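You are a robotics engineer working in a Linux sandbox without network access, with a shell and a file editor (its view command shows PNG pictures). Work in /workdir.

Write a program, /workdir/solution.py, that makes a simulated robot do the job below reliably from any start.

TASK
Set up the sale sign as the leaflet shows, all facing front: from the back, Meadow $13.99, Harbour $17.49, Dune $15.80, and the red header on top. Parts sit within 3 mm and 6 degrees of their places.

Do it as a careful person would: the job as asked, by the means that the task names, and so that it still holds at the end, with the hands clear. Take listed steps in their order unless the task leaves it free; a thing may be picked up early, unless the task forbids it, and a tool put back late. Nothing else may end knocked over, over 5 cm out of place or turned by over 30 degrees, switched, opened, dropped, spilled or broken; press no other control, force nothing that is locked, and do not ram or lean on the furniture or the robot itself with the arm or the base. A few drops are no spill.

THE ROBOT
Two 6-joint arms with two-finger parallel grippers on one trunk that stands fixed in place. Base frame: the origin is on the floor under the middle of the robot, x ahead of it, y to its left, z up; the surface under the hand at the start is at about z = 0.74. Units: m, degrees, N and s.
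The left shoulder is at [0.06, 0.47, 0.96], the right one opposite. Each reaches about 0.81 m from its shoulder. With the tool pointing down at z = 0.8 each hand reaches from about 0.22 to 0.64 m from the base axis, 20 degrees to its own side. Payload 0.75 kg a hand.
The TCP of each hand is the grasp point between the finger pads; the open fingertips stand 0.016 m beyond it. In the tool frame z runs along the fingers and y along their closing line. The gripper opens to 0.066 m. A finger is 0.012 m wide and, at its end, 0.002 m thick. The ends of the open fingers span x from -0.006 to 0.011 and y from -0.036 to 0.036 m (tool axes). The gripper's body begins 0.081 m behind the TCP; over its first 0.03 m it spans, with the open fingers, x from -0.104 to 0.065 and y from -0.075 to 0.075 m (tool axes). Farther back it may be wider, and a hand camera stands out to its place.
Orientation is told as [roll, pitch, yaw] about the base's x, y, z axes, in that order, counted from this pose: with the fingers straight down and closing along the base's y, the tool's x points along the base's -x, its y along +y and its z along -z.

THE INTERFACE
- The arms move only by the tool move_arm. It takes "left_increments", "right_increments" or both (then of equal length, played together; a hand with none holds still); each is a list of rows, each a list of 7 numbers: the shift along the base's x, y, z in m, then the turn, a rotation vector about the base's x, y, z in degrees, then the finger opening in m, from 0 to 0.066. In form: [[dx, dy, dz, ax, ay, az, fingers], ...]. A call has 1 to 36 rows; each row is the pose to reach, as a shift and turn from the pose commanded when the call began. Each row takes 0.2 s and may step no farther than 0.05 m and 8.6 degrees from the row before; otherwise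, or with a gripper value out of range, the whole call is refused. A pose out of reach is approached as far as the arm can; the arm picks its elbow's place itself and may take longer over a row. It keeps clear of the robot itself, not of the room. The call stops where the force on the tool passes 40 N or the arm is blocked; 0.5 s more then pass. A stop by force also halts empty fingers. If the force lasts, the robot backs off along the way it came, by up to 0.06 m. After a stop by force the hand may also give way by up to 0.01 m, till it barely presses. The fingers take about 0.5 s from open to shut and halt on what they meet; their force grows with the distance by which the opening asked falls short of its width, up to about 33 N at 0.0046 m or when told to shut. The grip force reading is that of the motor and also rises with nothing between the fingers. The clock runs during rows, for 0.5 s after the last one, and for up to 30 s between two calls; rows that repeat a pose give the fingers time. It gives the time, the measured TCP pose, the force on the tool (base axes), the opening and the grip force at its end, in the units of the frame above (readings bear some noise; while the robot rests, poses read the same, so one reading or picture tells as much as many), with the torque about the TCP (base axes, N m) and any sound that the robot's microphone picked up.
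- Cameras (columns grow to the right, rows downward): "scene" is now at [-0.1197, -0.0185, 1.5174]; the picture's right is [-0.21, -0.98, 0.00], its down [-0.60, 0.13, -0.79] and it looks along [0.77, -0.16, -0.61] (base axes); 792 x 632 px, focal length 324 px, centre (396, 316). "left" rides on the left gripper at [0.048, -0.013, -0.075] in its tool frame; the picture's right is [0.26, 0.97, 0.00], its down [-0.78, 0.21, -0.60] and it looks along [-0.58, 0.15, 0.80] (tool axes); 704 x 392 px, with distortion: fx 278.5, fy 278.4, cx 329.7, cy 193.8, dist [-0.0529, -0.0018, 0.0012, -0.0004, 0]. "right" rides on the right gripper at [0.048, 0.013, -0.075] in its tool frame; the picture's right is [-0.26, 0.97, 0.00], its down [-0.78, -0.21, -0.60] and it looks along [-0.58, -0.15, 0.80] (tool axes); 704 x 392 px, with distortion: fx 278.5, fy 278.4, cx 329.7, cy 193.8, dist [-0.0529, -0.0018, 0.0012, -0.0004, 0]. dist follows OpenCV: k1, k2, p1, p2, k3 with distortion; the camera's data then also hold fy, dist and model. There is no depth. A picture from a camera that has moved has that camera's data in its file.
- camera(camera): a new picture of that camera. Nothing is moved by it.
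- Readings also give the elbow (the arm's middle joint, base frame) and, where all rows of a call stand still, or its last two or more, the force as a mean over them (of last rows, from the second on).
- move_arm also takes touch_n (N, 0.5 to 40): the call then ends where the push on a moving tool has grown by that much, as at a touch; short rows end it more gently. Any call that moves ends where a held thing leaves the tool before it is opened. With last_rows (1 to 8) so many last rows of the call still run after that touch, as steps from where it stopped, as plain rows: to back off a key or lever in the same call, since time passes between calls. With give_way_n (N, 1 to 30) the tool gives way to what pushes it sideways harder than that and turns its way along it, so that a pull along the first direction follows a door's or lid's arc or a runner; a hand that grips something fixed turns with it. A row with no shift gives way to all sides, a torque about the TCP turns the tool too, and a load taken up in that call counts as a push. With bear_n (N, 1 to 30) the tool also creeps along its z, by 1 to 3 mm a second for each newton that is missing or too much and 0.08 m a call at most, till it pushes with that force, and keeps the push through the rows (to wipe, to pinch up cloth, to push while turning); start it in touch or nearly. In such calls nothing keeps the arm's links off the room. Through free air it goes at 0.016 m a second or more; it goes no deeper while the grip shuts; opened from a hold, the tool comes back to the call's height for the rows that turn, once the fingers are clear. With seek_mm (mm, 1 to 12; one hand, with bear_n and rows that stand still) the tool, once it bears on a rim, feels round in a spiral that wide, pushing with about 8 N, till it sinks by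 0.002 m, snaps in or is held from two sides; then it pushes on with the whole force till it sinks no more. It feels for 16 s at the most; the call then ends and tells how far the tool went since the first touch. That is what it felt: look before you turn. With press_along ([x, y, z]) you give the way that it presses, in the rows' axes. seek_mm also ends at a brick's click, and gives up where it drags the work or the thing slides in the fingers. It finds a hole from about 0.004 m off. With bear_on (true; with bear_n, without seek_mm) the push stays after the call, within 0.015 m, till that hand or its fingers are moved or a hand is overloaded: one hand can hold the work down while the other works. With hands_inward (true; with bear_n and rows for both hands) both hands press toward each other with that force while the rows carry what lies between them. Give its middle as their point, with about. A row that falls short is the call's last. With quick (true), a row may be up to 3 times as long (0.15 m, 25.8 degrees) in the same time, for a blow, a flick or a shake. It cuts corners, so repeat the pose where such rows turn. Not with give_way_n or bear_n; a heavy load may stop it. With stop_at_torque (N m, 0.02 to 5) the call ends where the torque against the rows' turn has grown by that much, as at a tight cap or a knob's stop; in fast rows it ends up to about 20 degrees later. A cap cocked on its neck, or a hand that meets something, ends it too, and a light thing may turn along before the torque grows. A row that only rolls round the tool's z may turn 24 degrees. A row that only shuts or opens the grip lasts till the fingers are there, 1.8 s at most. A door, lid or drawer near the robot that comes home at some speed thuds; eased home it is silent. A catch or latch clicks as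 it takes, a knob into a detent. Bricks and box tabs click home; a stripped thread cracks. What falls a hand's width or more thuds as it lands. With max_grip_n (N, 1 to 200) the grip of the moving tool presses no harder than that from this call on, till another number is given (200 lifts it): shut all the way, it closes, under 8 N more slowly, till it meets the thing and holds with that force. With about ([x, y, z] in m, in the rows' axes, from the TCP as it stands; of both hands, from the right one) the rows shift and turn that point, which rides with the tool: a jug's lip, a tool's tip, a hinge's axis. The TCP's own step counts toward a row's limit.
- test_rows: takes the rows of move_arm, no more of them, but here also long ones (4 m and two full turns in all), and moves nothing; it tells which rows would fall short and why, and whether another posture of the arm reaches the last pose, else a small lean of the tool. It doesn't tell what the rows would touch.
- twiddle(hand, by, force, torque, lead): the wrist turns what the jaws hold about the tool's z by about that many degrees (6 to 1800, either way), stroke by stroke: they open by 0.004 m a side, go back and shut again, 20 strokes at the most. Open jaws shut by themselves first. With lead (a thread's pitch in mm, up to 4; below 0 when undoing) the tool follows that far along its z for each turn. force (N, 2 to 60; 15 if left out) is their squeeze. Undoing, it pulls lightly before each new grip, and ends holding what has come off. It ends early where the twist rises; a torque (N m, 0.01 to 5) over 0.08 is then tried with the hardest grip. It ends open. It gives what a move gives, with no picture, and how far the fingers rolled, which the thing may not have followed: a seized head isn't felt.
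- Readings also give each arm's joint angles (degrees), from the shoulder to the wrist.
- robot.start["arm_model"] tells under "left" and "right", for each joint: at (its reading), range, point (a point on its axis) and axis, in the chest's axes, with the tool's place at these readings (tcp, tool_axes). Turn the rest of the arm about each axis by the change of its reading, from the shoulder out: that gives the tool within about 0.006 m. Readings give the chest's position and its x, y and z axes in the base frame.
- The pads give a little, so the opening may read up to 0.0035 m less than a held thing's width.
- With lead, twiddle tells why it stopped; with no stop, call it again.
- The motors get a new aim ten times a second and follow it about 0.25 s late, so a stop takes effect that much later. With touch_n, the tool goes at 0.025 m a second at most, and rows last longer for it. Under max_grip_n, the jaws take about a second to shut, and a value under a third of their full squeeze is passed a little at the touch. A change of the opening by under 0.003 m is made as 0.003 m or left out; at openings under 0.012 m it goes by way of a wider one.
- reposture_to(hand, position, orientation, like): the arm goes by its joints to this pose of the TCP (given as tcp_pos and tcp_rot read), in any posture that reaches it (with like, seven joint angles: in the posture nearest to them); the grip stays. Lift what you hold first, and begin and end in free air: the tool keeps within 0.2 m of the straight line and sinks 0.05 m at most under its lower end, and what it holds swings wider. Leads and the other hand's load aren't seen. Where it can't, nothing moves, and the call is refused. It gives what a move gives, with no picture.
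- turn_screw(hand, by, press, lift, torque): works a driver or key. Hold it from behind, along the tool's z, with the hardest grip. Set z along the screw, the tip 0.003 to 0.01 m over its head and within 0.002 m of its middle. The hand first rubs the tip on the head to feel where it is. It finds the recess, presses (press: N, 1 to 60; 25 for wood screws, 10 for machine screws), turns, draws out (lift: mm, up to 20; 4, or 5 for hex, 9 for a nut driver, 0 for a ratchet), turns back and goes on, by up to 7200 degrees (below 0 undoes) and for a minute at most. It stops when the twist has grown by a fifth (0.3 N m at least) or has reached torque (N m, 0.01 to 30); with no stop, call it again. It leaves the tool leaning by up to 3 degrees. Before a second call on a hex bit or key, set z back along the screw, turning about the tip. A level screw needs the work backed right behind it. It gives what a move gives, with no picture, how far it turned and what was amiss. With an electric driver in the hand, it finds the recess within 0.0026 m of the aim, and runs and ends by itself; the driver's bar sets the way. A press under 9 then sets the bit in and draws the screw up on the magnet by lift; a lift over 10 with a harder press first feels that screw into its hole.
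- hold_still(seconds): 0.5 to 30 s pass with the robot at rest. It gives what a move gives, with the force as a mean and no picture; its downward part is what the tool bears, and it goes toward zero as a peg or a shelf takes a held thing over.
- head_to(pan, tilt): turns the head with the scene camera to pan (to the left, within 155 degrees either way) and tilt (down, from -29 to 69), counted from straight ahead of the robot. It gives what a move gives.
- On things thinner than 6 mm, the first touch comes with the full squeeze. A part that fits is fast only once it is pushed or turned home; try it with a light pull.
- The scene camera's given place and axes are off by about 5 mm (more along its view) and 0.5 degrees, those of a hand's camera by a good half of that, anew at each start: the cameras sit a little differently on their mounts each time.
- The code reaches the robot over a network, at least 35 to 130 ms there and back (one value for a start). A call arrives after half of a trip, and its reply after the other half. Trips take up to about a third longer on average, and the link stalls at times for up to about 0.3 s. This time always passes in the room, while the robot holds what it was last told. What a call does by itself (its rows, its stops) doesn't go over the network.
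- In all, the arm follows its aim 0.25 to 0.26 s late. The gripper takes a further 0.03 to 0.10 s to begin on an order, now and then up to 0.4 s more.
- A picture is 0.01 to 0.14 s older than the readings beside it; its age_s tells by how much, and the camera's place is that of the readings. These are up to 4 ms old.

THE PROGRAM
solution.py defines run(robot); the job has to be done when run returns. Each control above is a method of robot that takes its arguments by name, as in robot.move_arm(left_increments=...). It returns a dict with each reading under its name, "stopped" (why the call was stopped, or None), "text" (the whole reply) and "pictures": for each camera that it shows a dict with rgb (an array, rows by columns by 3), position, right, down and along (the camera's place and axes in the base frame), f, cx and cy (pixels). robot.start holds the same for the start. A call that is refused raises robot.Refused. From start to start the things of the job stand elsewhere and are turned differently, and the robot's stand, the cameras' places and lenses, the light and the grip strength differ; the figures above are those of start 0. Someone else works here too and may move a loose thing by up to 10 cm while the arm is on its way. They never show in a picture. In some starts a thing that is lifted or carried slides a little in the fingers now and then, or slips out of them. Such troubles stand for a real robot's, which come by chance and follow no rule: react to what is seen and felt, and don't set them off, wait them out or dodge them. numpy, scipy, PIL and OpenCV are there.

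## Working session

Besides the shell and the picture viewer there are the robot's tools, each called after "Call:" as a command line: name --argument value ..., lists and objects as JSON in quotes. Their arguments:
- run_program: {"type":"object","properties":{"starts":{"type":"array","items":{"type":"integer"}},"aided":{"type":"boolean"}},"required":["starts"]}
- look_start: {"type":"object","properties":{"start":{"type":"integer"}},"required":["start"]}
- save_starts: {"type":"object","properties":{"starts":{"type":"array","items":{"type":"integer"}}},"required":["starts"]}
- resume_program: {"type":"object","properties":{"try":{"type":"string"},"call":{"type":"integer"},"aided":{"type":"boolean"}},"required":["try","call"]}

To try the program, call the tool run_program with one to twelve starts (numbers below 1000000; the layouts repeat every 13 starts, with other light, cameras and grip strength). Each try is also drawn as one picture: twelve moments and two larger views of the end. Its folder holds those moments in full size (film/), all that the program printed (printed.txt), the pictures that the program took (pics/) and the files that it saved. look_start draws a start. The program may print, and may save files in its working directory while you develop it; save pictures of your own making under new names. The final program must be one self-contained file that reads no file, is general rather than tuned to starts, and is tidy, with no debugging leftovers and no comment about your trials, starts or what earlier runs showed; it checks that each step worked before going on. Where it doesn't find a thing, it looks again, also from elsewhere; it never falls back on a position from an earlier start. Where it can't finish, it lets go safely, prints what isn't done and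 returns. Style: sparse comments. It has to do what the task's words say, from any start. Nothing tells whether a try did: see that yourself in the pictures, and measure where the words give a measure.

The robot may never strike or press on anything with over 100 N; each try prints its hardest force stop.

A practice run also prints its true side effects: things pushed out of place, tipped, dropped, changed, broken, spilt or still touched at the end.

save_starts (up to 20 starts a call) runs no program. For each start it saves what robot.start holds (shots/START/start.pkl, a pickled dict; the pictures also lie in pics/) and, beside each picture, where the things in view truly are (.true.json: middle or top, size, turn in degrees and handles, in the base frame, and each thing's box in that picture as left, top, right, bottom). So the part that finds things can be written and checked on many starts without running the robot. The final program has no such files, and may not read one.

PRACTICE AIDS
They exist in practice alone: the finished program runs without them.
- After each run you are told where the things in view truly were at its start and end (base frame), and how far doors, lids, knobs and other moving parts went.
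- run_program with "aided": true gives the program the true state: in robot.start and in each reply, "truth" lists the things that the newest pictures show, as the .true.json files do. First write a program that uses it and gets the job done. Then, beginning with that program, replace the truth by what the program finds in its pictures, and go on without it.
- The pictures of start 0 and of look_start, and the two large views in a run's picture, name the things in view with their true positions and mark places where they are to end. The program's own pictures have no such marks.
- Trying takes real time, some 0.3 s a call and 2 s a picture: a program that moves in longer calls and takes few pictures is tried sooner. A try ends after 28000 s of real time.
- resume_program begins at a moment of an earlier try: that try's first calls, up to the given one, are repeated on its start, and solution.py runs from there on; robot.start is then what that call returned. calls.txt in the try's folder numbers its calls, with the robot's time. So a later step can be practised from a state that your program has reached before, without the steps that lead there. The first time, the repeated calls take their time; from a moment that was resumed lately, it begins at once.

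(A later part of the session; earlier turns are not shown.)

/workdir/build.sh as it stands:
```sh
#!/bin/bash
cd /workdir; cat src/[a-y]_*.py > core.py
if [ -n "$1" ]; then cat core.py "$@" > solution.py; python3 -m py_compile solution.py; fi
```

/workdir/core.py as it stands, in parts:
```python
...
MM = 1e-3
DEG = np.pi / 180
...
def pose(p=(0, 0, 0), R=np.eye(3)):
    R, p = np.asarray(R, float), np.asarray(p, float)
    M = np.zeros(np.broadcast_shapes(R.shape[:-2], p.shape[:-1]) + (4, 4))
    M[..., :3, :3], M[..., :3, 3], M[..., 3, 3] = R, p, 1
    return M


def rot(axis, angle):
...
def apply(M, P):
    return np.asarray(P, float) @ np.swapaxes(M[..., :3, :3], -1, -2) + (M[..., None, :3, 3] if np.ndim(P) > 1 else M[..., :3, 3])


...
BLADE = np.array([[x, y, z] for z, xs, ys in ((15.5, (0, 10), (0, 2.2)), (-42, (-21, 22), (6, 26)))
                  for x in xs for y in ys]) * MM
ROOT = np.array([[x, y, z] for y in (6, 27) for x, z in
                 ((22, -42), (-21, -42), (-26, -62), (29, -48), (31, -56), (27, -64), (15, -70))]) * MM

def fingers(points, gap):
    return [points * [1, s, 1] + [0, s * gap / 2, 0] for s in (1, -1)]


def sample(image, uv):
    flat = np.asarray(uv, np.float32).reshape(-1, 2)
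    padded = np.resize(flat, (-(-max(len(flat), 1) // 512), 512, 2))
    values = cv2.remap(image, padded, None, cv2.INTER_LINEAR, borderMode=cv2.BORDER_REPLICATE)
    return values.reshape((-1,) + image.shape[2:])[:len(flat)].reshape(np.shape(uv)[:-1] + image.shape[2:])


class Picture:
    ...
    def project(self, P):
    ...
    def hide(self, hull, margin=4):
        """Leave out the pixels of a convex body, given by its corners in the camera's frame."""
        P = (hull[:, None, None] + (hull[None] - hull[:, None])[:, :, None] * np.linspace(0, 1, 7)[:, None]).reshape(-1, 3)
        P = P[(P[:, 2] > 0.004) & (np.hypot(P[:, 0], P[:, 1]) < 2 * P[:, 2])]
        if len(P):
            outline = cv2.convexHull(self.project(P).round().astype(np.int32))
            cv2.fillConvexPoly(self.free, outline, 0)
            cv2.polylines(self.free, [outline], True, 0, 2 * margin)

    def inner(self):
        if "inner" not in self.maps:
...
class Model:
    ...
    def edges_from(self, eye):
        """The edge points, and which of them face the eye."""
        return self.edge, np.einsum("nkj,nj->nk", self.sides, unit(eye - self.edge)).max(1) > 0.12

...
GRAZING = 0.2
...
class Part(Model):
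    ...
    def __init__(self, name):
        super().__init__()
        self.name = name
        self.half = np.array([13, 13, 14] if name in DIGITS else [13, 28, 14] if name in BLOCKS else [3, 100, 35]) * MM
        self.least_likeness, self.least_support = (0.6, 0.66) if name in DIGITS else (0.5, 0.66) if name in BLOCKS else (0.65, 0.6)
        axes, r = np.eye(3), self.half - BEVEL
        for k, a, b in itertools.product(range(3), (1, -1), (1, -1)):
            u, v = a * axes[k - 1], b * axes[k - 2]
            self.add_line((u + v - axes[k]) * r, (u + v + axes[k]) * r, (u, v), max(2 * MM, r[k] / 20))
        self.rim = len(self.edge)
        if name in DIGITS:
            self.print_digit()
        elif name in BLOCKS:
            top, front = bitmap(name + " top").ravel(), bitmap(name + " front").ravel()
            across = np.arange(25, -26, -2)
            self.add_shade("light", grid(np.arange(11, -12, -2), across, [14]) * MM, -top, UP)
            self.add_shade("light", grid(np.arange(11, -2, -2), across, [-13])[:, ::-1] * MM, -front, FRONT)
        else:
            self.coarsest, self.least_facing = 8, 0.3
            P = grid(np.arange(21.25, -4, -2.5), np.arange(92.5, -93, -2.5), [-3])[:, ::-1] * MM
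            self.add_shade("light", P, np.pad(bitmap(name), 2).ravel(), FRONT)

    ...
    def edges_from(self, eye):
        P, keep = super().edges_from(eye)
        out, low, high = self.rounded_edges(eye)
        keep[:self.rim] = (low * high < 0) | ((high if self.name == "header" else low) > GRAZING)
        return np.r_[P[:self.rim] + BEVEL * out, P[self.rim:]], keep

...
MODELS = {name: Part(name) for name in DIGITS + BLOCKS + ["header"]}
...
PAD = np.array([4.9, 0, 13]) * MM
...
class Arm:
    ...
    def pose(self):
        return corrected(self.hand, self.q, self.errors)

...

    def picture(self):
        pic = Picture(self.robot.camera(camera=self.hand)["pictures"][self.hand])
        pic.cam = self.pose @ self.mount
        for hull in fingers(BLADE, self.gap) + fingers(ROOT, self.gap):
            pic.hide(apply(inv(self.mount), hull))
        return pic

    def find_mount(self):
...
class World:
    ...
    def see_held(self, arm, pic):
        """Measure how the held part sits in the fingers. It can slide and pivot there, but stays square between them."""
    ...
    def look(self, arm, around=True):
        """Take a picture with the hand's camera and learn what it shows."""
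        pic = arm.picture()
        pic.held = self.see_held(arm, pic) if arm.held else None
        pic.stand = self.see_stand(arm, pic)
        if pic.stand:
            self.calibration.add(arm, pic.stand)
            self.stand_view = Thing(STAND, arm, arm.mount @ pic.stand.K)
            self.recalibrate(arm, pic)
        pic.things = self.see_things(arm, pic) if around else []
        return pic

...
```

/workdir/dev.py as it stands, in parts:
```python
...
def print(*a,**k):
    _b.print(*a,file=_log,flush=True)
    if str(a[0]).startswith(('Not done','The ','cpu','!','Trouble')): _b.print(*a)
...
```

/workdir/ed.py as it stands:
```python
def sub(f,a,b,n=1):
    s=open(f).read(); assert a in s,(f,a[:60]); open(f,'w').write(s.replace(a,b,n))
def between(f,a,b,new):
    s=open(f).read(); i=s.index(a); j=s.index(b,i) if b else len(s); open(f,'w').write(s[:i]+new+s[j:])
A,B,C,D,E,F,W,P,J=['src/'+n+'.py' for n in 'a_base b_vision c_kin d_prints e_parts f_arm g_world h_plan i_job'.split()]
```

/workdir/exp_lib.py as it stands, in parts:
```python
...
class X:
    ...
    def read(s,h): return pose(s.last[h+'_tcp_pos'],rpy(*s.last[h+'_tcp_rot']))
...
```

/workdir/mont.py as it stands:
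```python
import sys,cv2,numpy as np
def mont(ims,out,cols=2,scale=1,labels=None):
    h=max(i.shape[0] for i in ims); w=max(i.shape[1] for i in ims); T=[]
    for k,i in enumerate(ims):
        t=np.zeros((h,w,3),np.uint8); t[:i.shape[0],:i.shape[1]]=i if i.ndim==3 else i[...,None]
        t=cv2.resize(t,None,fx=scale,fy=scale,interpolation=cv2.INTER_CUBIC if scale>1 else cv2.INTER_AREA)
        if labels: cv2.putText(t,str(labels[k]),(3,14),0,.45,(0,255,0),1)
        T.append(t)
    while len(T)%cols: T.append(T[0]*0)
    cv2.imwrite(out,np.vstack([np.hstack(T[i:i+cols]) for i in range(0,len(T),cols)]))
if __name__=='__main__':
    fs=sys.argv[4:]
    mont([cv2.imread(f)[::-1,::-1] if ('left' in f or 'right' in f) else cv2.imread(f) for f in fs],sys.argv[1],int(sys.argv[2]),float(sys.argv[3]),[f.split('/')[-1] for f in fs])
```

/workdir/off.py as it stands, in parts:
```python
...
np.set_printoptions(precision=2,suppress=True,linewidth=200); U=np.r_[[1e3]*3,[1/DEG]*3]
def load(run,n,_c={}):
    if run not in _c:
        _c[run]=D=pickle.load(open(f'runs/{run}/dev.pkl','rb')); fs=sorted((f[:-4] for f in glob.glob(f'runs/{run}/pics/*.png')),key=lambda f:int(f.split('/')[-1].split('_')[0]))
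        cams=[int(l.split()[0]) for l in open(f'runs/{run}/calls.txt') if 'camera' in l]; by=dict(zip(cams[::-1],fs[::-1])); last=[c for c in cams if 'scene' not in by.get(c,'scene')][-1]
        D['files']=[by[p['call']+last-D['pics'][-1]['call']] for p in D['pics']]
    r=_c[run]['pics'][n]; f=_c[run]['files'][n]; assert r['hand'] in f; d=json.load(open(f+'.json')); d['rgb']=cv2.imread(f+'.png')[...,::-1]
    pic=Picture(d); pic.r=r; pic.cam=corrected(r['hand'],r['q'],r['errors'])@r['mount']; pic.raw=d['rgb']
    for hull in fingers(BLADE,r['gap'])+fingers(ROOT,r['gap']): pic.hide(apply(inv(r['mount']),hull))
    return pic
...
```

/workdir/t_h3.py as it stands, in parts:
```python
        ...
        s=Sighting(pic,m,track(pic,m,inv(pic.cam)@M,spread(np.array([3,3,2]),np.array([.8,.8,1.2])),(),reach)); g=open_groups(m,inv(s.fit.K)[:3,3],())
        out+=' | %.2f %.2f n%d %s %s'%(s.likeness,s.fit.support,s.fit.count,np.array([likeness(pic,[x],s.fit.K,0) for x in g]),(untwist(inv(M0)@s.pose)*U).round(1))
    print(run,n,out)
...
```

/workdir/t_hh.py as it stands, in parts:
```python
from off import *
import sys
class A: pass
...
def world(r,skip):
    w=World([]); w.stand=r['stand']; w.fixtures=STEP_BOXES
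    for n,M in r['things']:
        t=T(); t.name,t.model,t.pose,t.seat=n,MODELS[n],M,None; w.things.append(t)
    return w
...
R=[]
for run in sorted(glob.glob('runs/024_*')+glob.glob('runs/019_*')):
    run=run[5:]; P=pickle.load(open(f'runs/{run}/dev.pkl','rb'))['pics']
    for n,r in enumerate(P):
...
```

```bash
cd /workdir; cat > t_h4.py <<'E'
from off import *
import sys
exec(open('t_hh.py').read().split('R=[]')[0].split('import sys')[1])
def G(it):
    T=inv(it)@pose(PAD); y=T[:3,1]; a=np.arctan2(-y[0],y[1]); r=np.arcsin(y[2]); R=rot(0,-r)@rot(2,-a)@T[:3,:3]
    return '(%4.1f %5.1f %4.1f t%5.1f)'%(*T[:3,3]*1e3,np.arctan2(R[0,2],-R[2,2])/DEG)
ims=[];lab=[]
for run in sys.argv[1:]:
    P=pickle.load(open(f'runs/{run}/dev.pkl','rb'))['pics']; prev=None
    for n,r in enumerate(P):
        if not r['held'] or r['held'][0]!='header': prev=None; continue
        name,it=r['held']
        if prev is None:
            M=[M for k,M in P[n-1]['things'] if k=='header'][0]; prev=it
        pic=load(run,n); w=world(r,None); a=A(); a.mount=r['mount']; a.pose=pic.cam@inv(a.mount)
        a.held=[t for t in w.things if t.name==name][0]; a.held.in_tool=prev
        s=w.see_held(a,pic); prev=a.held.in_tool
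        print(run,n,'old',G(it),'new',G(prev),s and '%.2f %.2f n%d'%(s.likeness,s.fit.support,s.fit.count))
        im=(255*(pic.raw[...,::-1]/255)**.7).astype('u1'); im=cv2.resize(im,None,fx=3,fy=3,interpolation=cv2.INTER_CUBIC); m=MODELS['header']; pic=load(run,n)
        for K,col in((inv(a.mount)@prev,(0,255,0)),):
            Q,keep=m.edges_from(inv(K)[:3,3]); uv=pic.project(apply(K,Q))
            for u in uv[keep&(sample(pic.free,uv)>.9)]: cv2.circle(im,(int(u[0]*3+1.5),int(u[1]*3+1.5)),1,col,-1)
        ims.append(im[::-1,::-1][200:,900:1400]); lab.append('%s %d'%(run,n))
mont(ims[:8],'v/a.png',4,.7,lab)
E
python3 t_h4.py 024_start43 024_start45 019_start10
```

```text
024_start43 138 old ( 0.8 -78.5 23.8 t 27.9) new (-0.5 -84.8 27.5 t 28.0) 0.92 0.88 n82
024_start43 139 old ( 0.8 -78.4 24.0 t 27.4) new (-0.3 -82.9 27.7 t 30.9) 0.97 0.84 n79
024_start43 140 old ( 0.8 -78.4 24.0 t 27.4) new ( 0.4 -79.7 25.3 t 28.7) 0.93 0.68 n79
024_start43 141 old ( 0.7 -78.9 23.5 t 27.4) new ( 0.0 -82.5 25.9 t 29.4) 0.98 0.86 n81
024_start43 142 old ( 0.7 -79.0 24.1 t 25.4) new (-0.2 -82.7 27.2 t 28.2) 0.97 0.72 n82
024_start43 143 old ( 0.7 -78.9 23.8 t 26.5) new (-0.3 -84.0 27.1 t 29.2) 0.99 0.81 n81
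024_start43 144 old ( 0.7 -78.8 23.9 t 25.6) new (-0.4 -83.8 27.2 t 27.0) 0.97 0.75 n65
024_start45 136 old ( 0.1 -87.8 11.7 t 23.0) new (-0.5 -89.8 15.4 t 22.6) 0.92 0.94 n62
024_start45 137 old (-0.1 -87.9 12.8 t 22.1) new (-0.2 -88.2 13.7 t 21.8) 0.94 0.78 n60
024_start45 138 old (-0.0 -88.2 13.5 t 22.3) new (-0.2 -88.6 14.7 t 21.9) 0.95 0.73 n60
024_start45 139 old (-0.1 -88.0 13.5 t 23.5) new (-0.4 -89.6 14.7 t 21.1) 0.92 0.79 n47
019_start10 134 old ( 0.1 -87.6 19.7 t 29.8) new (-0.4 -89.8 20.7 t 31.7) 0.94 0.96 n70
019_start10 135 old ( 0.0 -87.6 20.1 t 29.9) new (-0.1 -88.0 20.4 t 30.2) 0.94 0.86 n70
019_start10 136 old ( 0.1 -87.8 19.4 t 30.6) new (-0.1 -88.9 20.1 t 31.4) 0.97 0.86 n70
019_start10 137 old (-0.1 -86.9 20.0 t 30.3) new ( 0.0 -86.5 19.4 t 31.8) 0.80 0.75 n52
```

View /workdir/v/a.png

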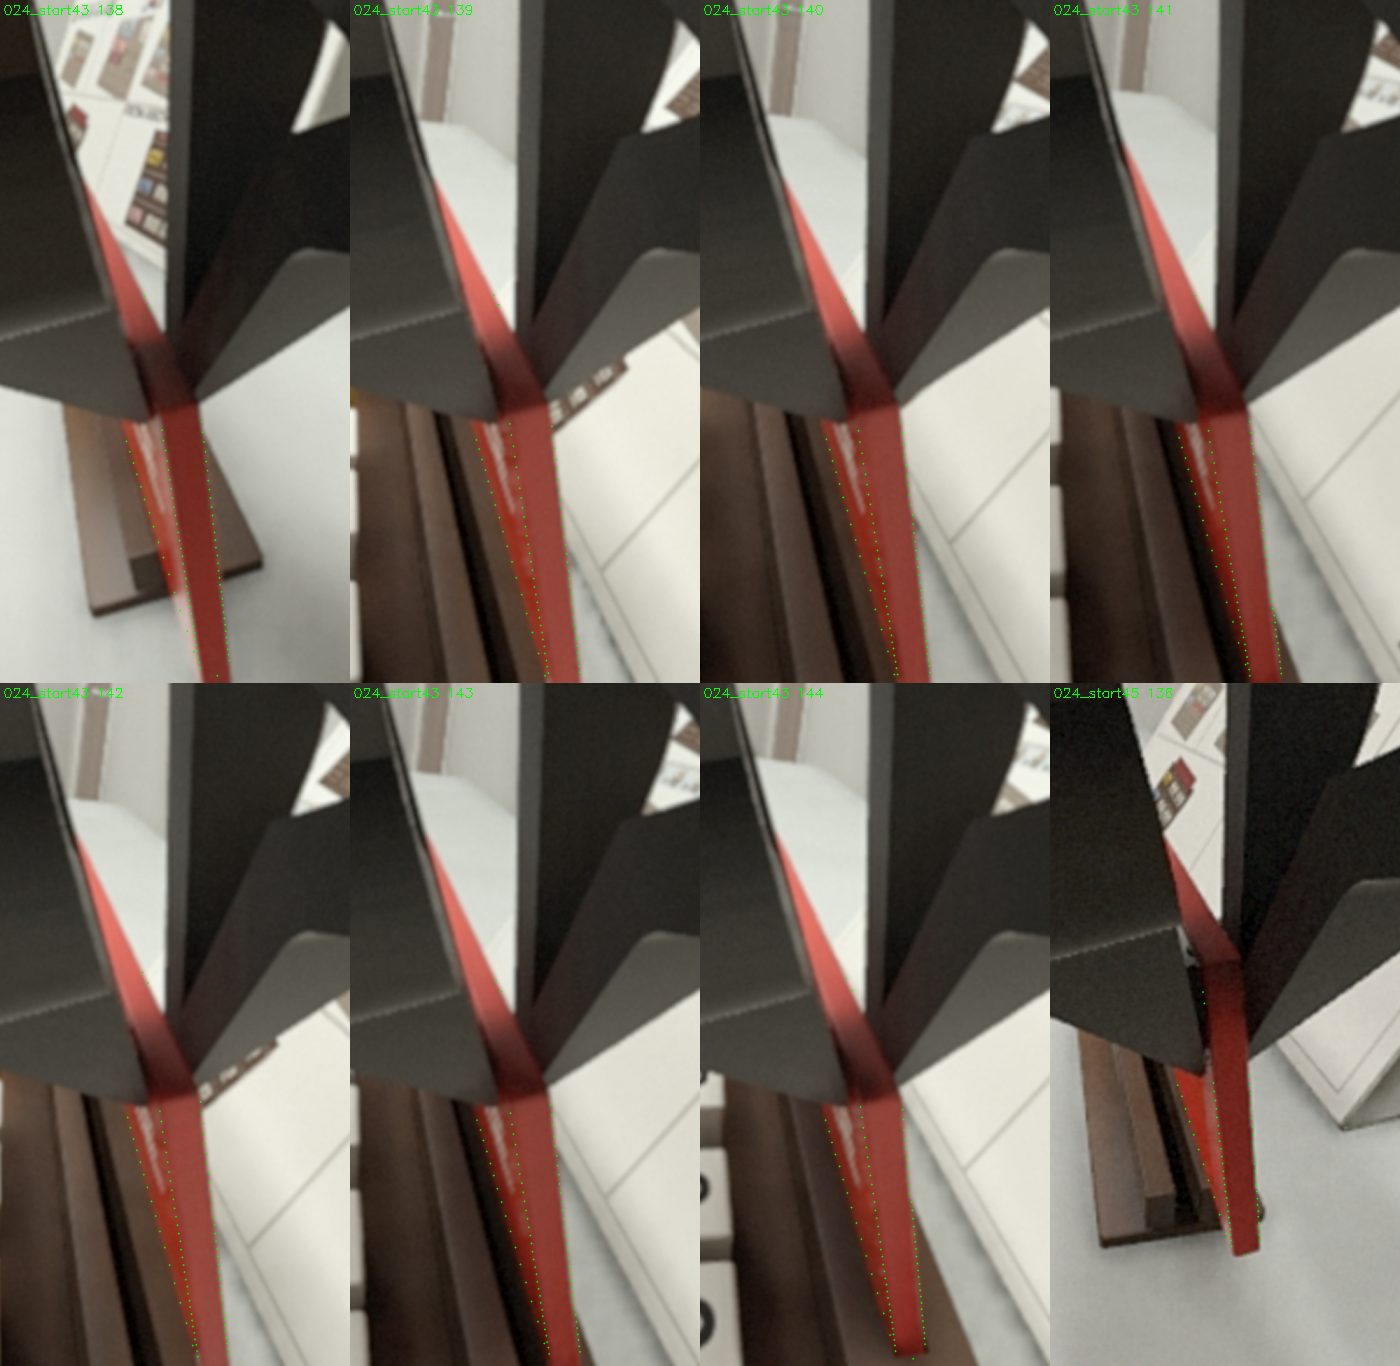

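```bash
cd /workdir; python3 - <<'E'
from ed import *
sub(E,'''((high if self.name == "header" else low) > GRAZING)''','(low > GRAZING)')
E
./build.sh; python3 t_h3.py;  python3 t_h4.py 024_start43 024_start45 019_start10 024_start50 024_start40 019_start15 024_start46
```

```text
024_start50 145  | 0.99 0.89 n148 [0.99] [ 0.1 -0.3 -0.2 -0.2  0.3  0.2] | 0.96 0.83 n149 [0.96] [ 2.6 17.  -9.3  3.  -0.9  0.5]
024_start50 146  | 0.98 0.54 n141 [0.98] [ 1.4  2.7 -2.3  0.2 -1.1 -0.1] | 0.99 0.71 n148 [0.99] [ 1.6 14.1 -7.7  3.  -0.2  0.6]
024_start40 159  | 0.97 0.89 n149 [0.97] [ 1.6 -0.5 -0.1  0.   0.1 -0.1] | 0.95 0.78 n149 [0.95] [  4.5  19.6 -10.7   3.1  -1.1   0.4]
024_start40 160  | 0.93 0.67 n144 [0.93] [ 3.7  3.6  0.1 -0.8 -3.4 -0.2] | 0.94 0.80 n149 [0.94] [  5.3  24.  -10.7   2.4  -3.5   0.3]
019_start30 136  | 0.91 0.72 n148 [0.91] [ 1.2  3.1 -3.4  0.4 -0.7  0. ] | 0.90 0.83 n149 [0.9] [ 1.9 12.8 -9.4  2.2 -0.4  0.3]
019_start30 137  | 0.91 0.77 n148 [0.91] [ 1.5  4.  -3.9  0.4 -0.8  0. ] | 0.90 0.87 n149 [0.9] [ 2.2 13.3 -9.7  2.2 -0.5  0.4]
019_start33 141  | 0.88 0.97 n162 [0.88] [-1.1 -5.1  6.  -1.   0.3 -0.6] | 0.88 0.96 n162 [0.88] [-1.4 -5.7  6.4 -1.   0.2 -0.7]
024_start43 138 old ( 0.8 -78.5 23.8 t 27.9) new ( 0.3 -80.5 25.7 t 29.7) 0.92 0.90 n48
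024_start43 139 old ( 0.8 -78.4 24.0 t 27.4) new ( 0.1 -81.2 26.4 t 29.9) 0.96 0.98 n49
024_start43 140 old ( 0.8 -78.4 24.0 t 27.4) new ( 0.0 -81.5 26.6 t 30.0) 0.92 0.98 n49
024_start43 141 old ( 0.7 -78.9 23.5 t 27.4) new (-0.0 -82.1 26.0 t 30.2) 0.98 0.90 n48
024_start43 142 old ( 0.7 -79.0 24.1 t 25.4) new (-0.1 -82.0 26.7 t 28.0) 0.97 0.96 n50
024_start43 143 old ( 0.7 -78.9 23.8 t 26.5) new (-0.0 -82.0 26.4 t 28.8) 0.98 0.92 n50
024_start43 144 old ( 0.7 -78.8 23.9 t 25.6) new (-0.0 -81.7 26.3 t 27.6) 0.96 0.83 n35
024_start45 136 old ( 0.1 -87.8 11.7 t 23.0) new ( 0.1 -87.8 11.7 t 22.9) 0.89 0.94 n34
024_start45 137 old (-0.1 -87.9 12.8 t 22.1) new (-0.0 -87.6 12.8 t 21.7) 0.93 0.94 n34
024_start45 138 old (-0.0 -88.2 13.5 t 22.3) new ( 0.0 -87.9 13.3 t 21.9) 0.93 0.97 n34
024_start45 139 old (-0.1 -88.0 13.5 t 23.5) new (-0.0 -87.5 13.4 t 23.9) 0.90 0.92 n24
019_start10 134 old ( 0.1 -87.6 19.7 t 29.8) new ( 0.1 -87.7 19.7 t 29.9) 0.94 0.98 n44
019_start10 135 old ( 0.0 -87.6 20.1 t 29.9) new ( 0.0 -87.7 20.1 t 29.9) 0.94 0.95 n44
019_start10 136 old ( 0.1 -87.8 19.4 t 30.6) new ( 0.1 -88.1 19.6 t 30.8) 0.96 0.93 n44
019_start10 137 old (-0.1 -86.9 20.0 t 30.3) new (-0.1 -86.8 19.8 t 30.5) 0.81 0.83 n29
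024_start50 141 old ( 1.2  89.7 15.0 t -5.5) new (-0.0  87.9 15.0 t -4.9) 0.97 1.00 n36
024_start50 142 old ( 0.7  89.0 15.5 t -3.7) new (-0.0  87.9 14.8 t -4.8) 0.99 1.00 n35
024_start50 147 old (-4.4 -84.1 14.8 t 20.5) new (-0.7 -74.8 10.2 t 27.8) 0.99 0.93 n43
024_start50 148 old (-3.0 -80.7 22.4 t 31.9) new (-0.2 -72.9  6.9 t 27.9) 0.96 0.80 n41
024_start50 149 old (-2.9 -81.3 22.2 t 32.0) new (-0.0 -72.7  5.3 t 29.5) 0.94 0.88 n41
024_start50 150 old (-2.8 -81.4 22.2 t 32.8) new (-0.2 -72.4  5.2 t 28.4) 0.95 0.85 n40
024_start50 151 old (-3.0 -80.8 22.2 t 32.0) new (-0.1 -71.7  3.8 t 29.2) 0.92 0.90 n39
024_start50 152 old (-3.0 -80.7 22.3 t 32.6) new ( 0.0 -71.1  1.6 t 31.4) 0.96 0.97 n38
024_start50 153 old (-3.0 -80.9 22.2 t 32.0) new ( 0.0 -71.3  2.0 t 30.2) 0.95 0.92 n38
024_start50 154 old (-3.0 -80.7 22.3 t 32.0) new (-0.0 -71.0  1.8 t 29.9) 0.94 0.92 n38
024_start50 155 old (-3.1 -80.7 22.3 t 32.5) new ( 0.1 -70.9  1.2 t 31.6) 0.97 0.95 n38
024_start40 155 old ( 0.0  86.0 12.2 t 12.4) new ( 0.0  86.1 12.3 t 12.5) 0.97 0.95 n38
024_start40 156 old ( 0.1  86.0 12.7 t 12.2) new ( 0.1  86.0 12.6 t 12.2) 1.00 0.95 n39
024_start40 161 old (-1.2 -67.9  8.6 t 32.3) new (-0.3 -65.8 10.6 t 27.9) 0.80 0.98 n46
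024_start40 162 old (-1.6 -68.8 10.1 t 33.5) new (-0.2 -65.3 11.3 t 27.1) 0.77 0.96 n47
024_start40 163 old (-1.5 -69.2 10.0 t 34.0) new (-0.2 -65.6 11.1 t 27.7) 0.81 0.98 n47
024_start40 164 old (-2.3 -70.0  1.4 t 33.4) new ( 0.4 -64.5 18.1 t 31.7) 0.80 0.80 n30
024_start40 165 old (-0.1 -64.0 -0.6 t 31.6) new ( 0.2 -61.7 19.7 t 36.3) 0.80 0.85 n47
024_start40 166 old (-0.0 -64.2 -0.6 t 31.9) new ( 0.1 -63.3 20.0 t 33.9) 0.78 0.78 n27
024_start40 167 old (-0.1 -64.1 -0.9 t 33.0) new ( 0.1 -64.1 19.5 t 36.8) 0.69 0.82 n28
019_start15 120 old ( 0.4 -87.4 17.8 t 30.2) new ( 0.3 -88.0 18.3 t 30.7) 0.92 0.91 n47
019_start15 121 old ( 0.3 -87.4 18.4 t 29.7) new ( 0.1 -88.1 18.8 t 30.2) 0.98 0.96 n48
019_start15 125 old (-1.9  86.6 26.1 t 17.5) new (-0.4  80.3 20.2 t 28.9) 1.00 0.98 n49
019_start15 126 old (-1.9  86.7 25.9 t 18.1) new (-0.1  79.4 18.9 t 28.8) 0.99 0.96 n49
019_start15 127 old (-1.7  88.9 24.0 t 18.3) new (-0.2  80.3 17.8 t 26.8) 0.99 0.90 n48
019_start15 128 old (-2.1  87.5 24.4 t 18.2) new (-0.3  79.8 16.8 t 23.0) 0.98 0.96 n47
019_start15 129 old (-1.9  85.7 27.0 t 15.8) new (-0.1  79.2 18.4 t 21.0) 1.00 1.00 n49
019_start15 130 old (-2.0  85.8 27.6 t 14.7) new (-0.0  79.3 18.6 t 21.0) 1.00 0.92 n48
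019_start15 131 old (-1.9  86.1 27.3 t 14.8) new (-0.1  79.3 18.7 t 19.8) 0.97 0.92 n48
019_start15 132 old (-2.1  86.6 27.5 t 12.8) new (-0.1  79.5 19.0 t 18.4) 1.00 0.92 n48
019_start15 133 old (-2.2  87.1 27.5 t 12.3) new (-0.1  79.6 18.5 t 18.9) 0.99 0.92 n48
019_start15 134 old (-2.3  87.4 27.1 t 11.7) new (-0.1  79.4 18.5 t 16.2) 0.99 0.94 n48
019_start15 135 old (-2.3  86.9 27.9 t  9.1) new (-0.1  79.7 19.1 t 14.2) 0.99 0.98 n48
019_start15 136 old (-2.3  87.1 27.6 t  9.9) new (-0.0  79.6 17.9 t 14.9) 0.97 0.92 n48
019_start15 137 old (-2.3  86.8 27.8 t  9.6) new (-0.0  79.4 17.7 t 13.3) 0.98 0.93 n46
019_start15 138 old (-2.2  86.2 28.5 t  8.6) new (-0.1  79.6 18.7 t 12.8) 0.98 0.98 n48
019_start15 142 old (-0.1  87.9 18.2 t 30.1) new (-0.0  87.7 18.1 t 29.9) 1.00 0.95 n44
019_start15 143 old (-0.1  87.8 17.8 t 30.4) new ( 0.0  87.5 17.6 t 30.1) 0.98 1.00 n44
019_start15 144 old ( 0.0  87.6 17.8 t 30.3) new ( 0.1  87.5 17.7 t 30.2) 0.96 0.95 n44
019_start15 145 old (-0.0  87.6 17.7 t 30.8) new (-0.0  87.2 17.9 t 30.7) 0.94 0.86 n29
024_start46 141 old (-0.1 -88.6 11.1 t 29.1) new (-0.1 -88.3 10.8 t 28.8) 0.91 1.00 n41
024_start46 142 old (-0.1 -88.8 10.9 t 28.1) new (-0.0 -88.4 10.6 t 27.7) 0.92 0.97 n40
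024_start46 143 old ( 0.3 -86.9  9.4 t 26.7) new ( 0.2 -87.3  9.7 t 27.0) 0.92 0.82 n39
024_start46 144 old ( 0.2 -86.8  9.4 t 26.6) new ( 0.0 -87.1 10.3 t 27.7) 0.83 0.89 n28
```

```bash
cd /workdir; cat > t_h5.py <<'E'
from off import *
import sys
ims=[];lab=[];m=MODELS['header']
for run,n in (('024_start43',139),('024_start45',137),('024_start50',141),('024_start40',163),('019_start15',128),('024_start50',149),('024_start40',155),('024_start40',165)):
    pic=load(run,n); r=pic.r
    im=(255*(pic.raw[...,::-1]/255)**.6); im[...,0]+=50*(pic.free<.5); im=cv2.resize(np.clip(im,0,255).astype('u1'),None,fx=3,fy=3,interpolation=cv2.INTER_CUBIC)
    K=inv(r['mount'])@r['held'][1]
    Q,keep=m.edges_from(inv(K)[:3,3]); uv=pic.project(apply(K,Q))
    for u in uv[keep]: cv2.circle(im,(int(u[0]*3+1.5),int(u[1]*3+1.5)),2,(0,255,0),-1)
    x=850 if r['hand']=='right' else 880
    ims.append(im[::-1,::-1][100:,x:x+500]); lab.append('%s %d'%(run,n))
mont(ims[:8],'v/a.png',4,.7,lab)
E
python3 t_h5.py
```

```text
(no output)
```

View /workdir/v/a.png

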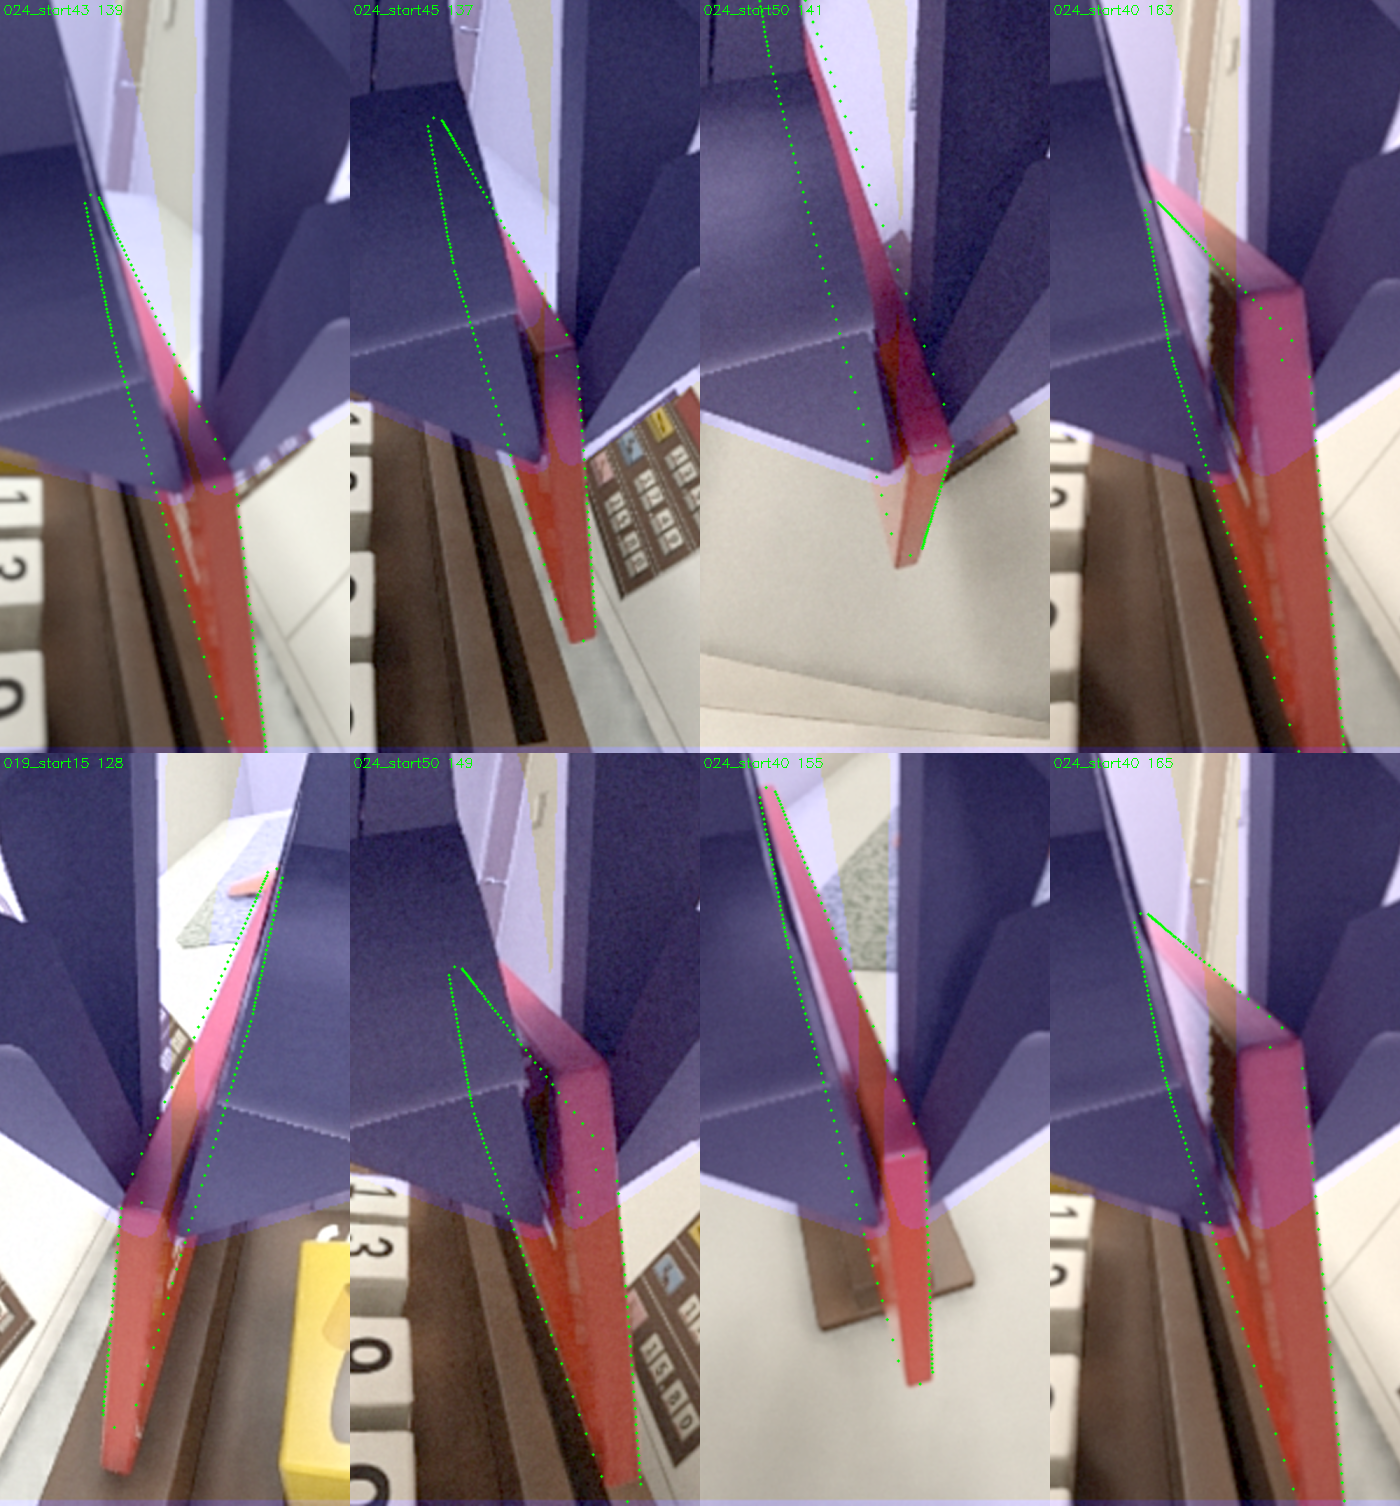

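```bash
cd /workdir; python3 - <<'E'
from ed import *
sub(F,'''    def picture(self):
        pic = Picture(self.robot.camera(camera=self.hand)["pictures"][self.hand])
        pic.cam = self.pose @ self.mount
        for hull in fingers(BLADE, self.gap) + fingers(ROOT, self.gap):
            pic.hide(apply(inv(self.mount), hull))
        return pic
''','''    def picture(self, sides=(1, -1)):
        pic = Picture(self.robot.camera(camera=self.hand)["pictures"][self.hand])
        pic.cam = self.pose @ self.mount
        self.hide_fingers(pic, sides)
        return pic

    def hide_fingers(self, pic, sides):
        for hull in fingers(BLADE, self.gap, sides) + fingers(ROOT, self.gap, sides):
            pic.hide(apply(inv(self.mount), hull))
''')
sub(F,'''        pic = Picture(self.robot.camera(camera=self.hand)["pictures"][self.hand])
        K, model =''','''        pic = self.picture(sides=())
        K, model =''')
sub(B,'''def fingers(points, gap):
    return [points * [1, s, 1] + [0, s * gap / 2, 0] for s in (1, -1)]''','''def fingers(points, gap, sides=(1, -1)):
    return [points * [1, s, 1] + [0, s * gap / 2, 0] for s in sides]''')
sub(B,'''            cv2.polylines(self.free, [outline], True, 0, 2 * margin)
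''','''            cv2.polylines(self.free, [outline], True, 0, 2 * margin)
            self.maps.clear()
''')
sub(W,'''        pic = arm.picture()
        pic.held = self.see_held(arm, pic) if arm.held else None
''','''        pic = arm.picture([-arm.side])
        pic.held = self.see_held(arm, pic) if arm.held else None
        arm.hide_fingers(pic, [arm.side])
''')
sub(E,'max(2 * MM, r[k] / 20))','min(r[k] / 2.5, max(2 * MM, r[k] / 20)))')
sub('off.py',"def load(run,n,_c={}):","def load(run,n,_c={},near=False):")
sub('off.py',"    for hull in fingers(BLADE,r['gap'])+fingers(ROOT,r['gap']): pic","    sides=[-1 if r['hand']=='left' else 1] if near else (1,-1)\n    for hull in fingers(BLADE,r['gap'],sides)+fingers(ROOT,r['gap'],sides): pic")
E
./build.sh; cat > t_h5.py <<'E'
from off import *
import sys
ims=[];lab=[];m=MODELS['header']
for run,n in (('024_start43',139),('024_start45',137),('024_start50',141),('024_start40',163),('019_start15',128),('024_start50',149),('024_start40',155),('024_start46',143)):
    pic=load(run,n); r=pic.r
    im=(255*(pic.raw[...,::-1]/255)**.5); im=cv2.resize(np.clip(im,0,255).astype('u1'),None,fx=3,fy=3,interpolation=cv2.INTER_CUBIC)
    side=[-1 if r['hand']=='left' else 1]
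    for hull,col in zip(fingers(BLADE,r['gap'],side)+fingers(ROOT,r['gap'],side),((255,0,0),(0,255,255))):
        pic.free[:]=1; pic.hide(apply(inv(r['mount']),hull),0)
        for c in cv2.findContours((pic.free<.5).astype('u1'),cv2.RETR_LIST,cv2.CHAIN_APPROX_NONE)[0]: cv2.polylines(im,[c*3+1],True,col,1)
    x=700 if r['hand']=='right' else 1030
    ims.append(im[::-1,::-1][:900,x:x+500]); lab.append('%s %d'%(run,n))
mont(ims[:8],'v/a.png',4,.7,lab)
E
python3 t_h5.py
```

```text
(no output)
```

View /workdir/v/a.png

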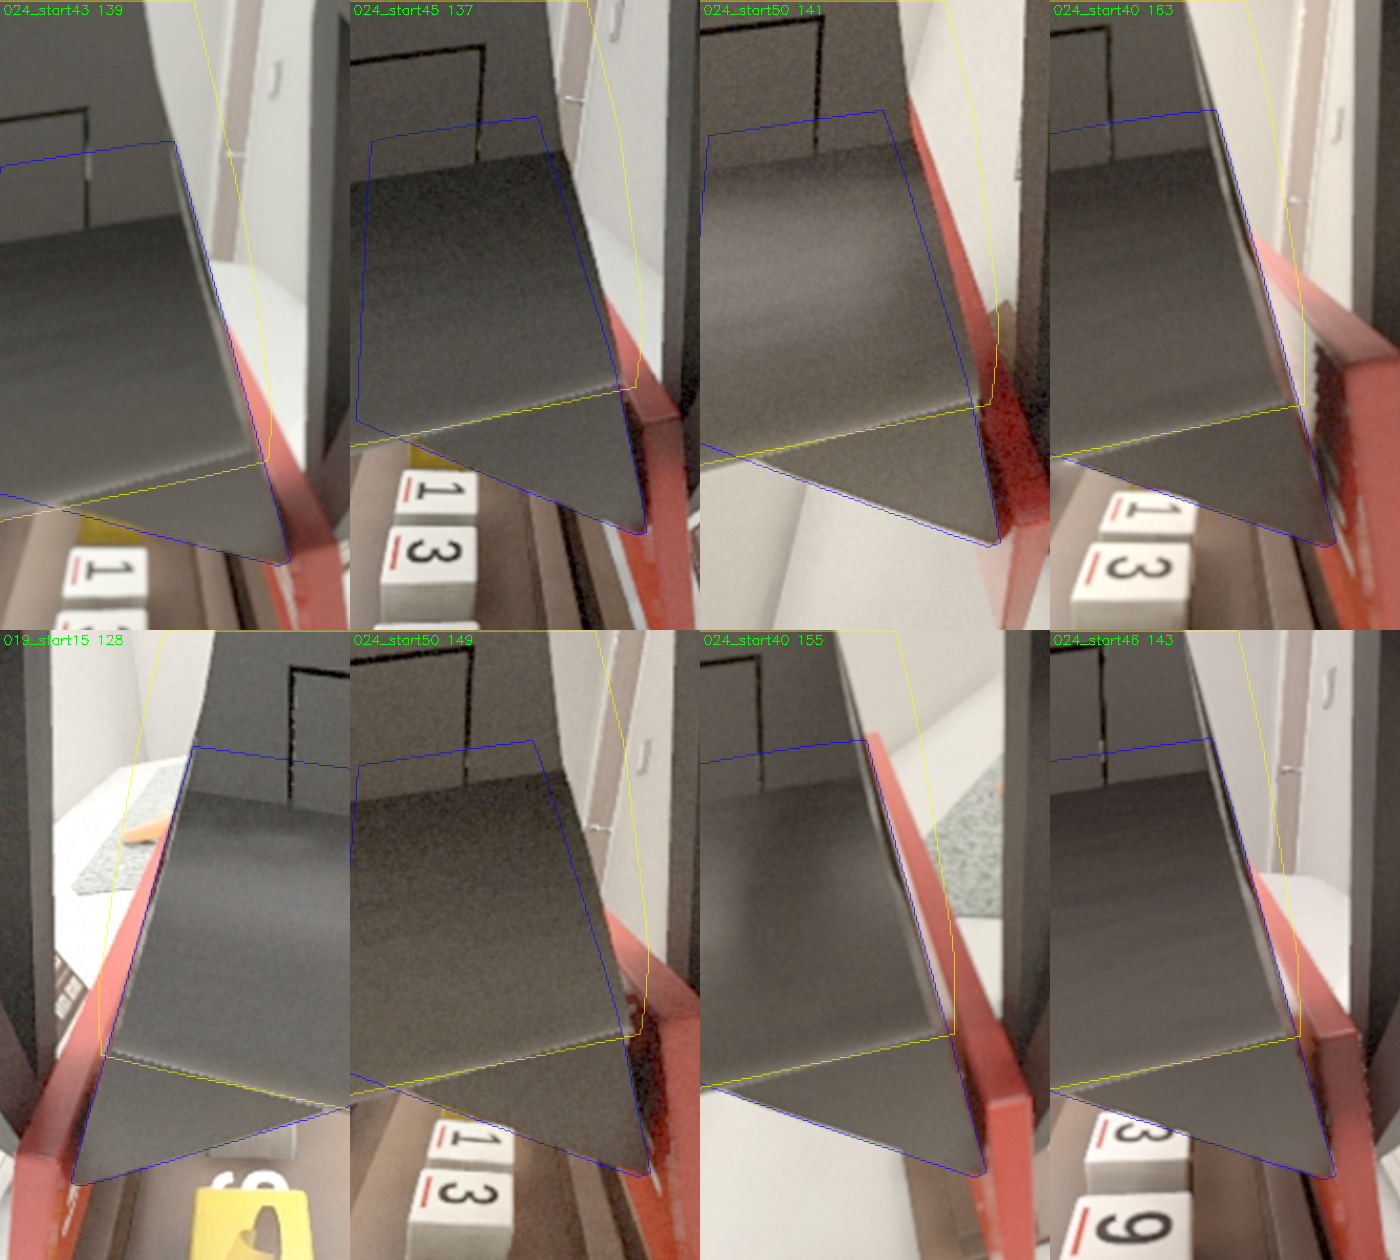

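```bash
cd /workdir; python3 - <<'E'
from ed import *
sub(B,'for y in (6, 27) for x, z','for y in (7.6, 27) for x, z')
sub('t_h4.py','pic=load(run,n); w=world','pic=load(run,n,near=True); w=world')
sub('t_h4.py',"m=MODELS['header']; pic=load(run,n)","m=MODELS['header']; pic=load(run,n,near=True)")
sub('t_h4.py',"ims.append(im[::-1,::-1][200:,900:1400]); lab.append('%s %d'%(run,n))","\n        if (run[-2:],n) in(('43',139),('45',137),('50',141),('40',163),('15',128),('50',149),('40',155),('46',143)): ims.append(im[::-1,::-1][100:,870:1370]); lab.append('%s %d'%(run,n))")
sub('t_h4.py',"1.5)),1,col","1.5)),2,col")
sub('t_hh.py','pic=load(run,n); w=world','pic=load(run,n,near=True); w=world')
E
./build.sh; python3 t_h4.py 024_start43 024_start45 024_start50 024_start40 019_start15 024_start46
```

```text
024_start43 138 old ( 0.8 -78.5 23.8 t 27.9) new ( 0.3 -80.9 26.0 t 29.7) 0.89 0.87 n69
024_start43 139 old ( 0.8 -78.4 24.0 t 27.4) new ( 0.0 -81.5 26.8 t 30.2) 0.96 0.99 n71
024_start43 140 old ( 0.8 -78.4 24.0 t 27.4) new (-0.0 -81.8 27.0 t 30.2) 0.93 0.99 n71
024_start43 141 old ( 0.7 -78.9 23.5 t 27.4) new ( 0.1 -80.9 26.6 t 28.9) 0.97 0.91 n70
024_start43 142 old ( 0.7 -79.0 24.1 t 25.4) new ( 0.0 -81.5 26.7 t 27.7) 0.97 0.97 n71
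024_start43 143 old ( 0.7 -78.9 23.8 t 26.5) new ( 0.1 -81.2 26.3 t 27.6) 0.97 0.90 n71
024_start43 144 old ( 0.7 -78.8 23.9 t 25.6) new ( 0.0 -81.4 26.7 t 27.0) 0.96 0.86 n58
024_start45 136 old ( 0.1 -87.8 11.7 t 23.0) new (-0.0 -88.1 12.0 t 23.0) 0.86 0.93 n60
024_start45 137 old (-0.1 -87.9 12.8 t 22.1) new (-0.2 -88.6 12.7 t 23.2) 0.95 0.92 n60
024_start45 138 old (-0.0 -88.2 13.5 t 22.3) new (-0.1 -88.4 12.6 t 23.2) 0.96 0.97 n60
024_start45 139 old (-0.1 -88.0 13.5 t 23.5) new (-0.1 -87.8 12.2 t 23.1) 0.94 0.94 n48
024_start50 141 old ( 1.2  89.7 15.0 t -5.5) new ( 0.1  88.2 13.9 t -4.4) 0.94 0.88 n57
024_start50 142 old ( 0.7  89.0 15.5 t -3.7) new ( 0.0  88.1 13.6 t -4.4) 0.99 1.00 n57
024_start50 147 old (-4.4 -84.1 14.8 t 20.5) new (-0.8 -75.6 12.8 t 26.7) 0.84 0.79 n67
024_start50 148 old (-3.0 -80.7 22.4 t 31.9) new (-0.3 -72.1  3.4 t 30.7) 0.97 0.87 n68
024_start50 149 old (-2.9 -81.3 22.2 t 32.0) new ( 0.5 -70.7  2.1 t 28.8) 0.95 0.82 n68
024_start50 150 old (-2.8 -81.4 22.2 t 32.8) new (-0.2 -71.9  3.2 t 29.8) 0.96 0.82 n66
024_start50 151 old (-3.0 -80.8 22.2 t 32.0) new (-0.1 -71.5  3.1 t 29.6) 0.95 0.89 n66
024_start50 152 old (-3.0 -80.7 22.3 t 32.6) new ( 0.2 -70.8  2.4 t 28.9) 0.95 0.87 n67
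024_start50 153 old (-3.0 -80.9 22.2 t 32.0) new (-0.1 -71.6  3.0 t 29.4) 0.95 0.92 n66
024_start50 154 old (-3.0 -80.7 22.3 t 32.0) new (-0.1 -71.6  3.1 t 29.4) 0.94 0.86 n66
024_start50 155 old (-3.1 -80.7 22.3 t 32.5) new ( 0.2 -70.8  2.3 t 29.1) 0.97 0.89 n65
024_start40 155 old ( 0.0  86.0 12.2 t 12.4) new ( 0.1  86.2 11.9 t 12.8) 0.97 0.92 n79
024_start40 156 old ( 0.1  86.0 12.7 t 12.2) new ( 0.2  86.4 12.3 t 13.0) 0.99 0.91 n79
024_start40 161 old (-1.2 -67.9  8.6 t 32.3) new (-0.2 -64.5 -0.5 t 31.6) 0.90 0.91 n82
024_start40 162 old (-1.6 -68.8 10.1 t 33.5) new (-0.3 -64.6 -0.1 t 31.7) 0.96 0.94 n82
024_start40 163 old (-1.5 -69.2 10.0 t 34.0) new (-0.0 -64.5 -0.5 t 31.4) 0.96 0.91 n79
024_start40 164 old (-2.3 -70.0  1.4 t 33.4) new ( 0.1 -62.9 -0.8 t 31.7) 0.91 0.85 n79
024_start40 165 old (-0.1 -64.0 -0.6 t 31.6) new (-0.2 -64.3 -0.2 t 31.8) 0.95 0.93 n81
024_start40 166 old (-0.0 -64.2 -0.6 t 31.9) new (-0.1 -64.5 -0.3 t 31.7) 0.95 0.96 n81
024_start40 167 old (-0.1 -64.1 -0.9 t 33.0) new (-0.1 -64.0 -0.8 t 32.6) 0.96 0.82 n65
019_start15 120 old ( 0.4 -87.4 17.8 t 30.2) new ( 0.2 -87.9 18.4 t 30.4) 0.93 0.91 n78
019_start15 121 old ( 0.3 -87.4 18.4 t 29.7) new ( 0.0 -88.2 19.0 t 30.2) 0.98 0.96 n79
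019_start15 125 old (-1.9  86.6 26.1 t 17.5) new (-0.3  79.9 20.1 t 28.5) 1.00 0.95 n73
019_start15 126 old (-1.9  86.7 25.9 t 18.1) new (-0.2  79.5 19.3 t 28.7) 0.98 0.96 n73
019_start15 127 old (-1.7  88.9 24.0 t 18.3) new ( 0.1  78.3 18.2 t 25.2) 0.99 0.92 n96
019_start15 128 old (-2.1  87.5 24.4 t 18.2) new (-0.1  78.2 19.4 t 24.2) 0.92 0.87 n92
019_start15 129 old (-1.9  85.7 27.0 t 15.8) new (-0.3  79.6 19.7 t 22.7) 0.98 0.87 n85
019_start15 130 old (-2.0  85.8 27.6 t 14.7) new (-0.1  79.5 18.6 t 21.1) 0.99 0.93 n81
019_start15 131 old (-1.9  86.1 27.3 t 14.8) new (-0.0  78.8 19.0 t 19.4) 0.97 0.92 n83
019_start15 132 old (-2.1  86.6 27.5 t 12.8) new (-0.1  79.5 19.1 t 18.4) 0.99 0.93 n82
019_start15 133 old (-2.2  87.1 27.5 t 12.3) new (-0.0  79.3 18.9 t 18.3) 0.97 0.93 n80
019_start15 134 old (-2.3  87.4 27.1 t 11.7) new (-0.1  79.2 18.5 t 17.3) 0.98 0.83 n83
019_start15 135 old (-2.3  86.9 27.9 t  9.1) new (-0.2  80.2 19.2 t 14.8) 0.99 0.94 n81
019_start15 136 old (-2.3  87.1 27.6 t  9.9) new ( 0.1  79.3 17.7 t 14.4) 0.97 0.96 n80
019_start15 137 old (-2.3  86.8 27.8 t  9.6) new ( 0.1  79.1 17.2 t 13.1) 0.97 0.96 n81
019_start15 138 old (-2.2  86.2 28.5 t  8.6) new (-0.0  79.7 18.2 t 13.2) 0.99 0.96 n81
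019_start15 142 old (-0.1  87.9 18.2 t 30.1) new (-0.2  88.4 18.4 t 30.7) 1.00 0.96 n75
019_start15 143 old (-0.1  87.8 17.8 t 30.4) new (-0.1  88.0 17.9 t 30.6) 0.99 0.99 n76
019_start15 144 old ( 0.0  87.6 17.8 t 30.3) new (-0.0  87.7 17.6 t 30.5) 0.97 0.93 n76
019_start15 145 old (-0.0  87.6 17.7 t 30.8) new (-0.0  87.5 17.5 t 31.9) 0.97 0.93 n57
024_start46 141 old (-0.1 -88.6 11.1 t 29.1) new (-0.1 -88.4 11.0 t 29.0) 0.91 0.97 n86
024_start46 142 old (-0.1 -88.8 10.9 t 28.1) new (-0.1 -88.7 10.9 t 28.0) 0.97 0.97 n80
024_start46 143 old ( 0.3 -86.9  9.4 t 26.7) new ( 0.2 -87.2  9.6 t 26.8) 0.93 0.91 n75
024_start46 144 old ( 0.2 -86.8  9.4 t 26.6) new ( 0.0 -87.2 10.2 t 28.0) 0.91 0.94 n62
```

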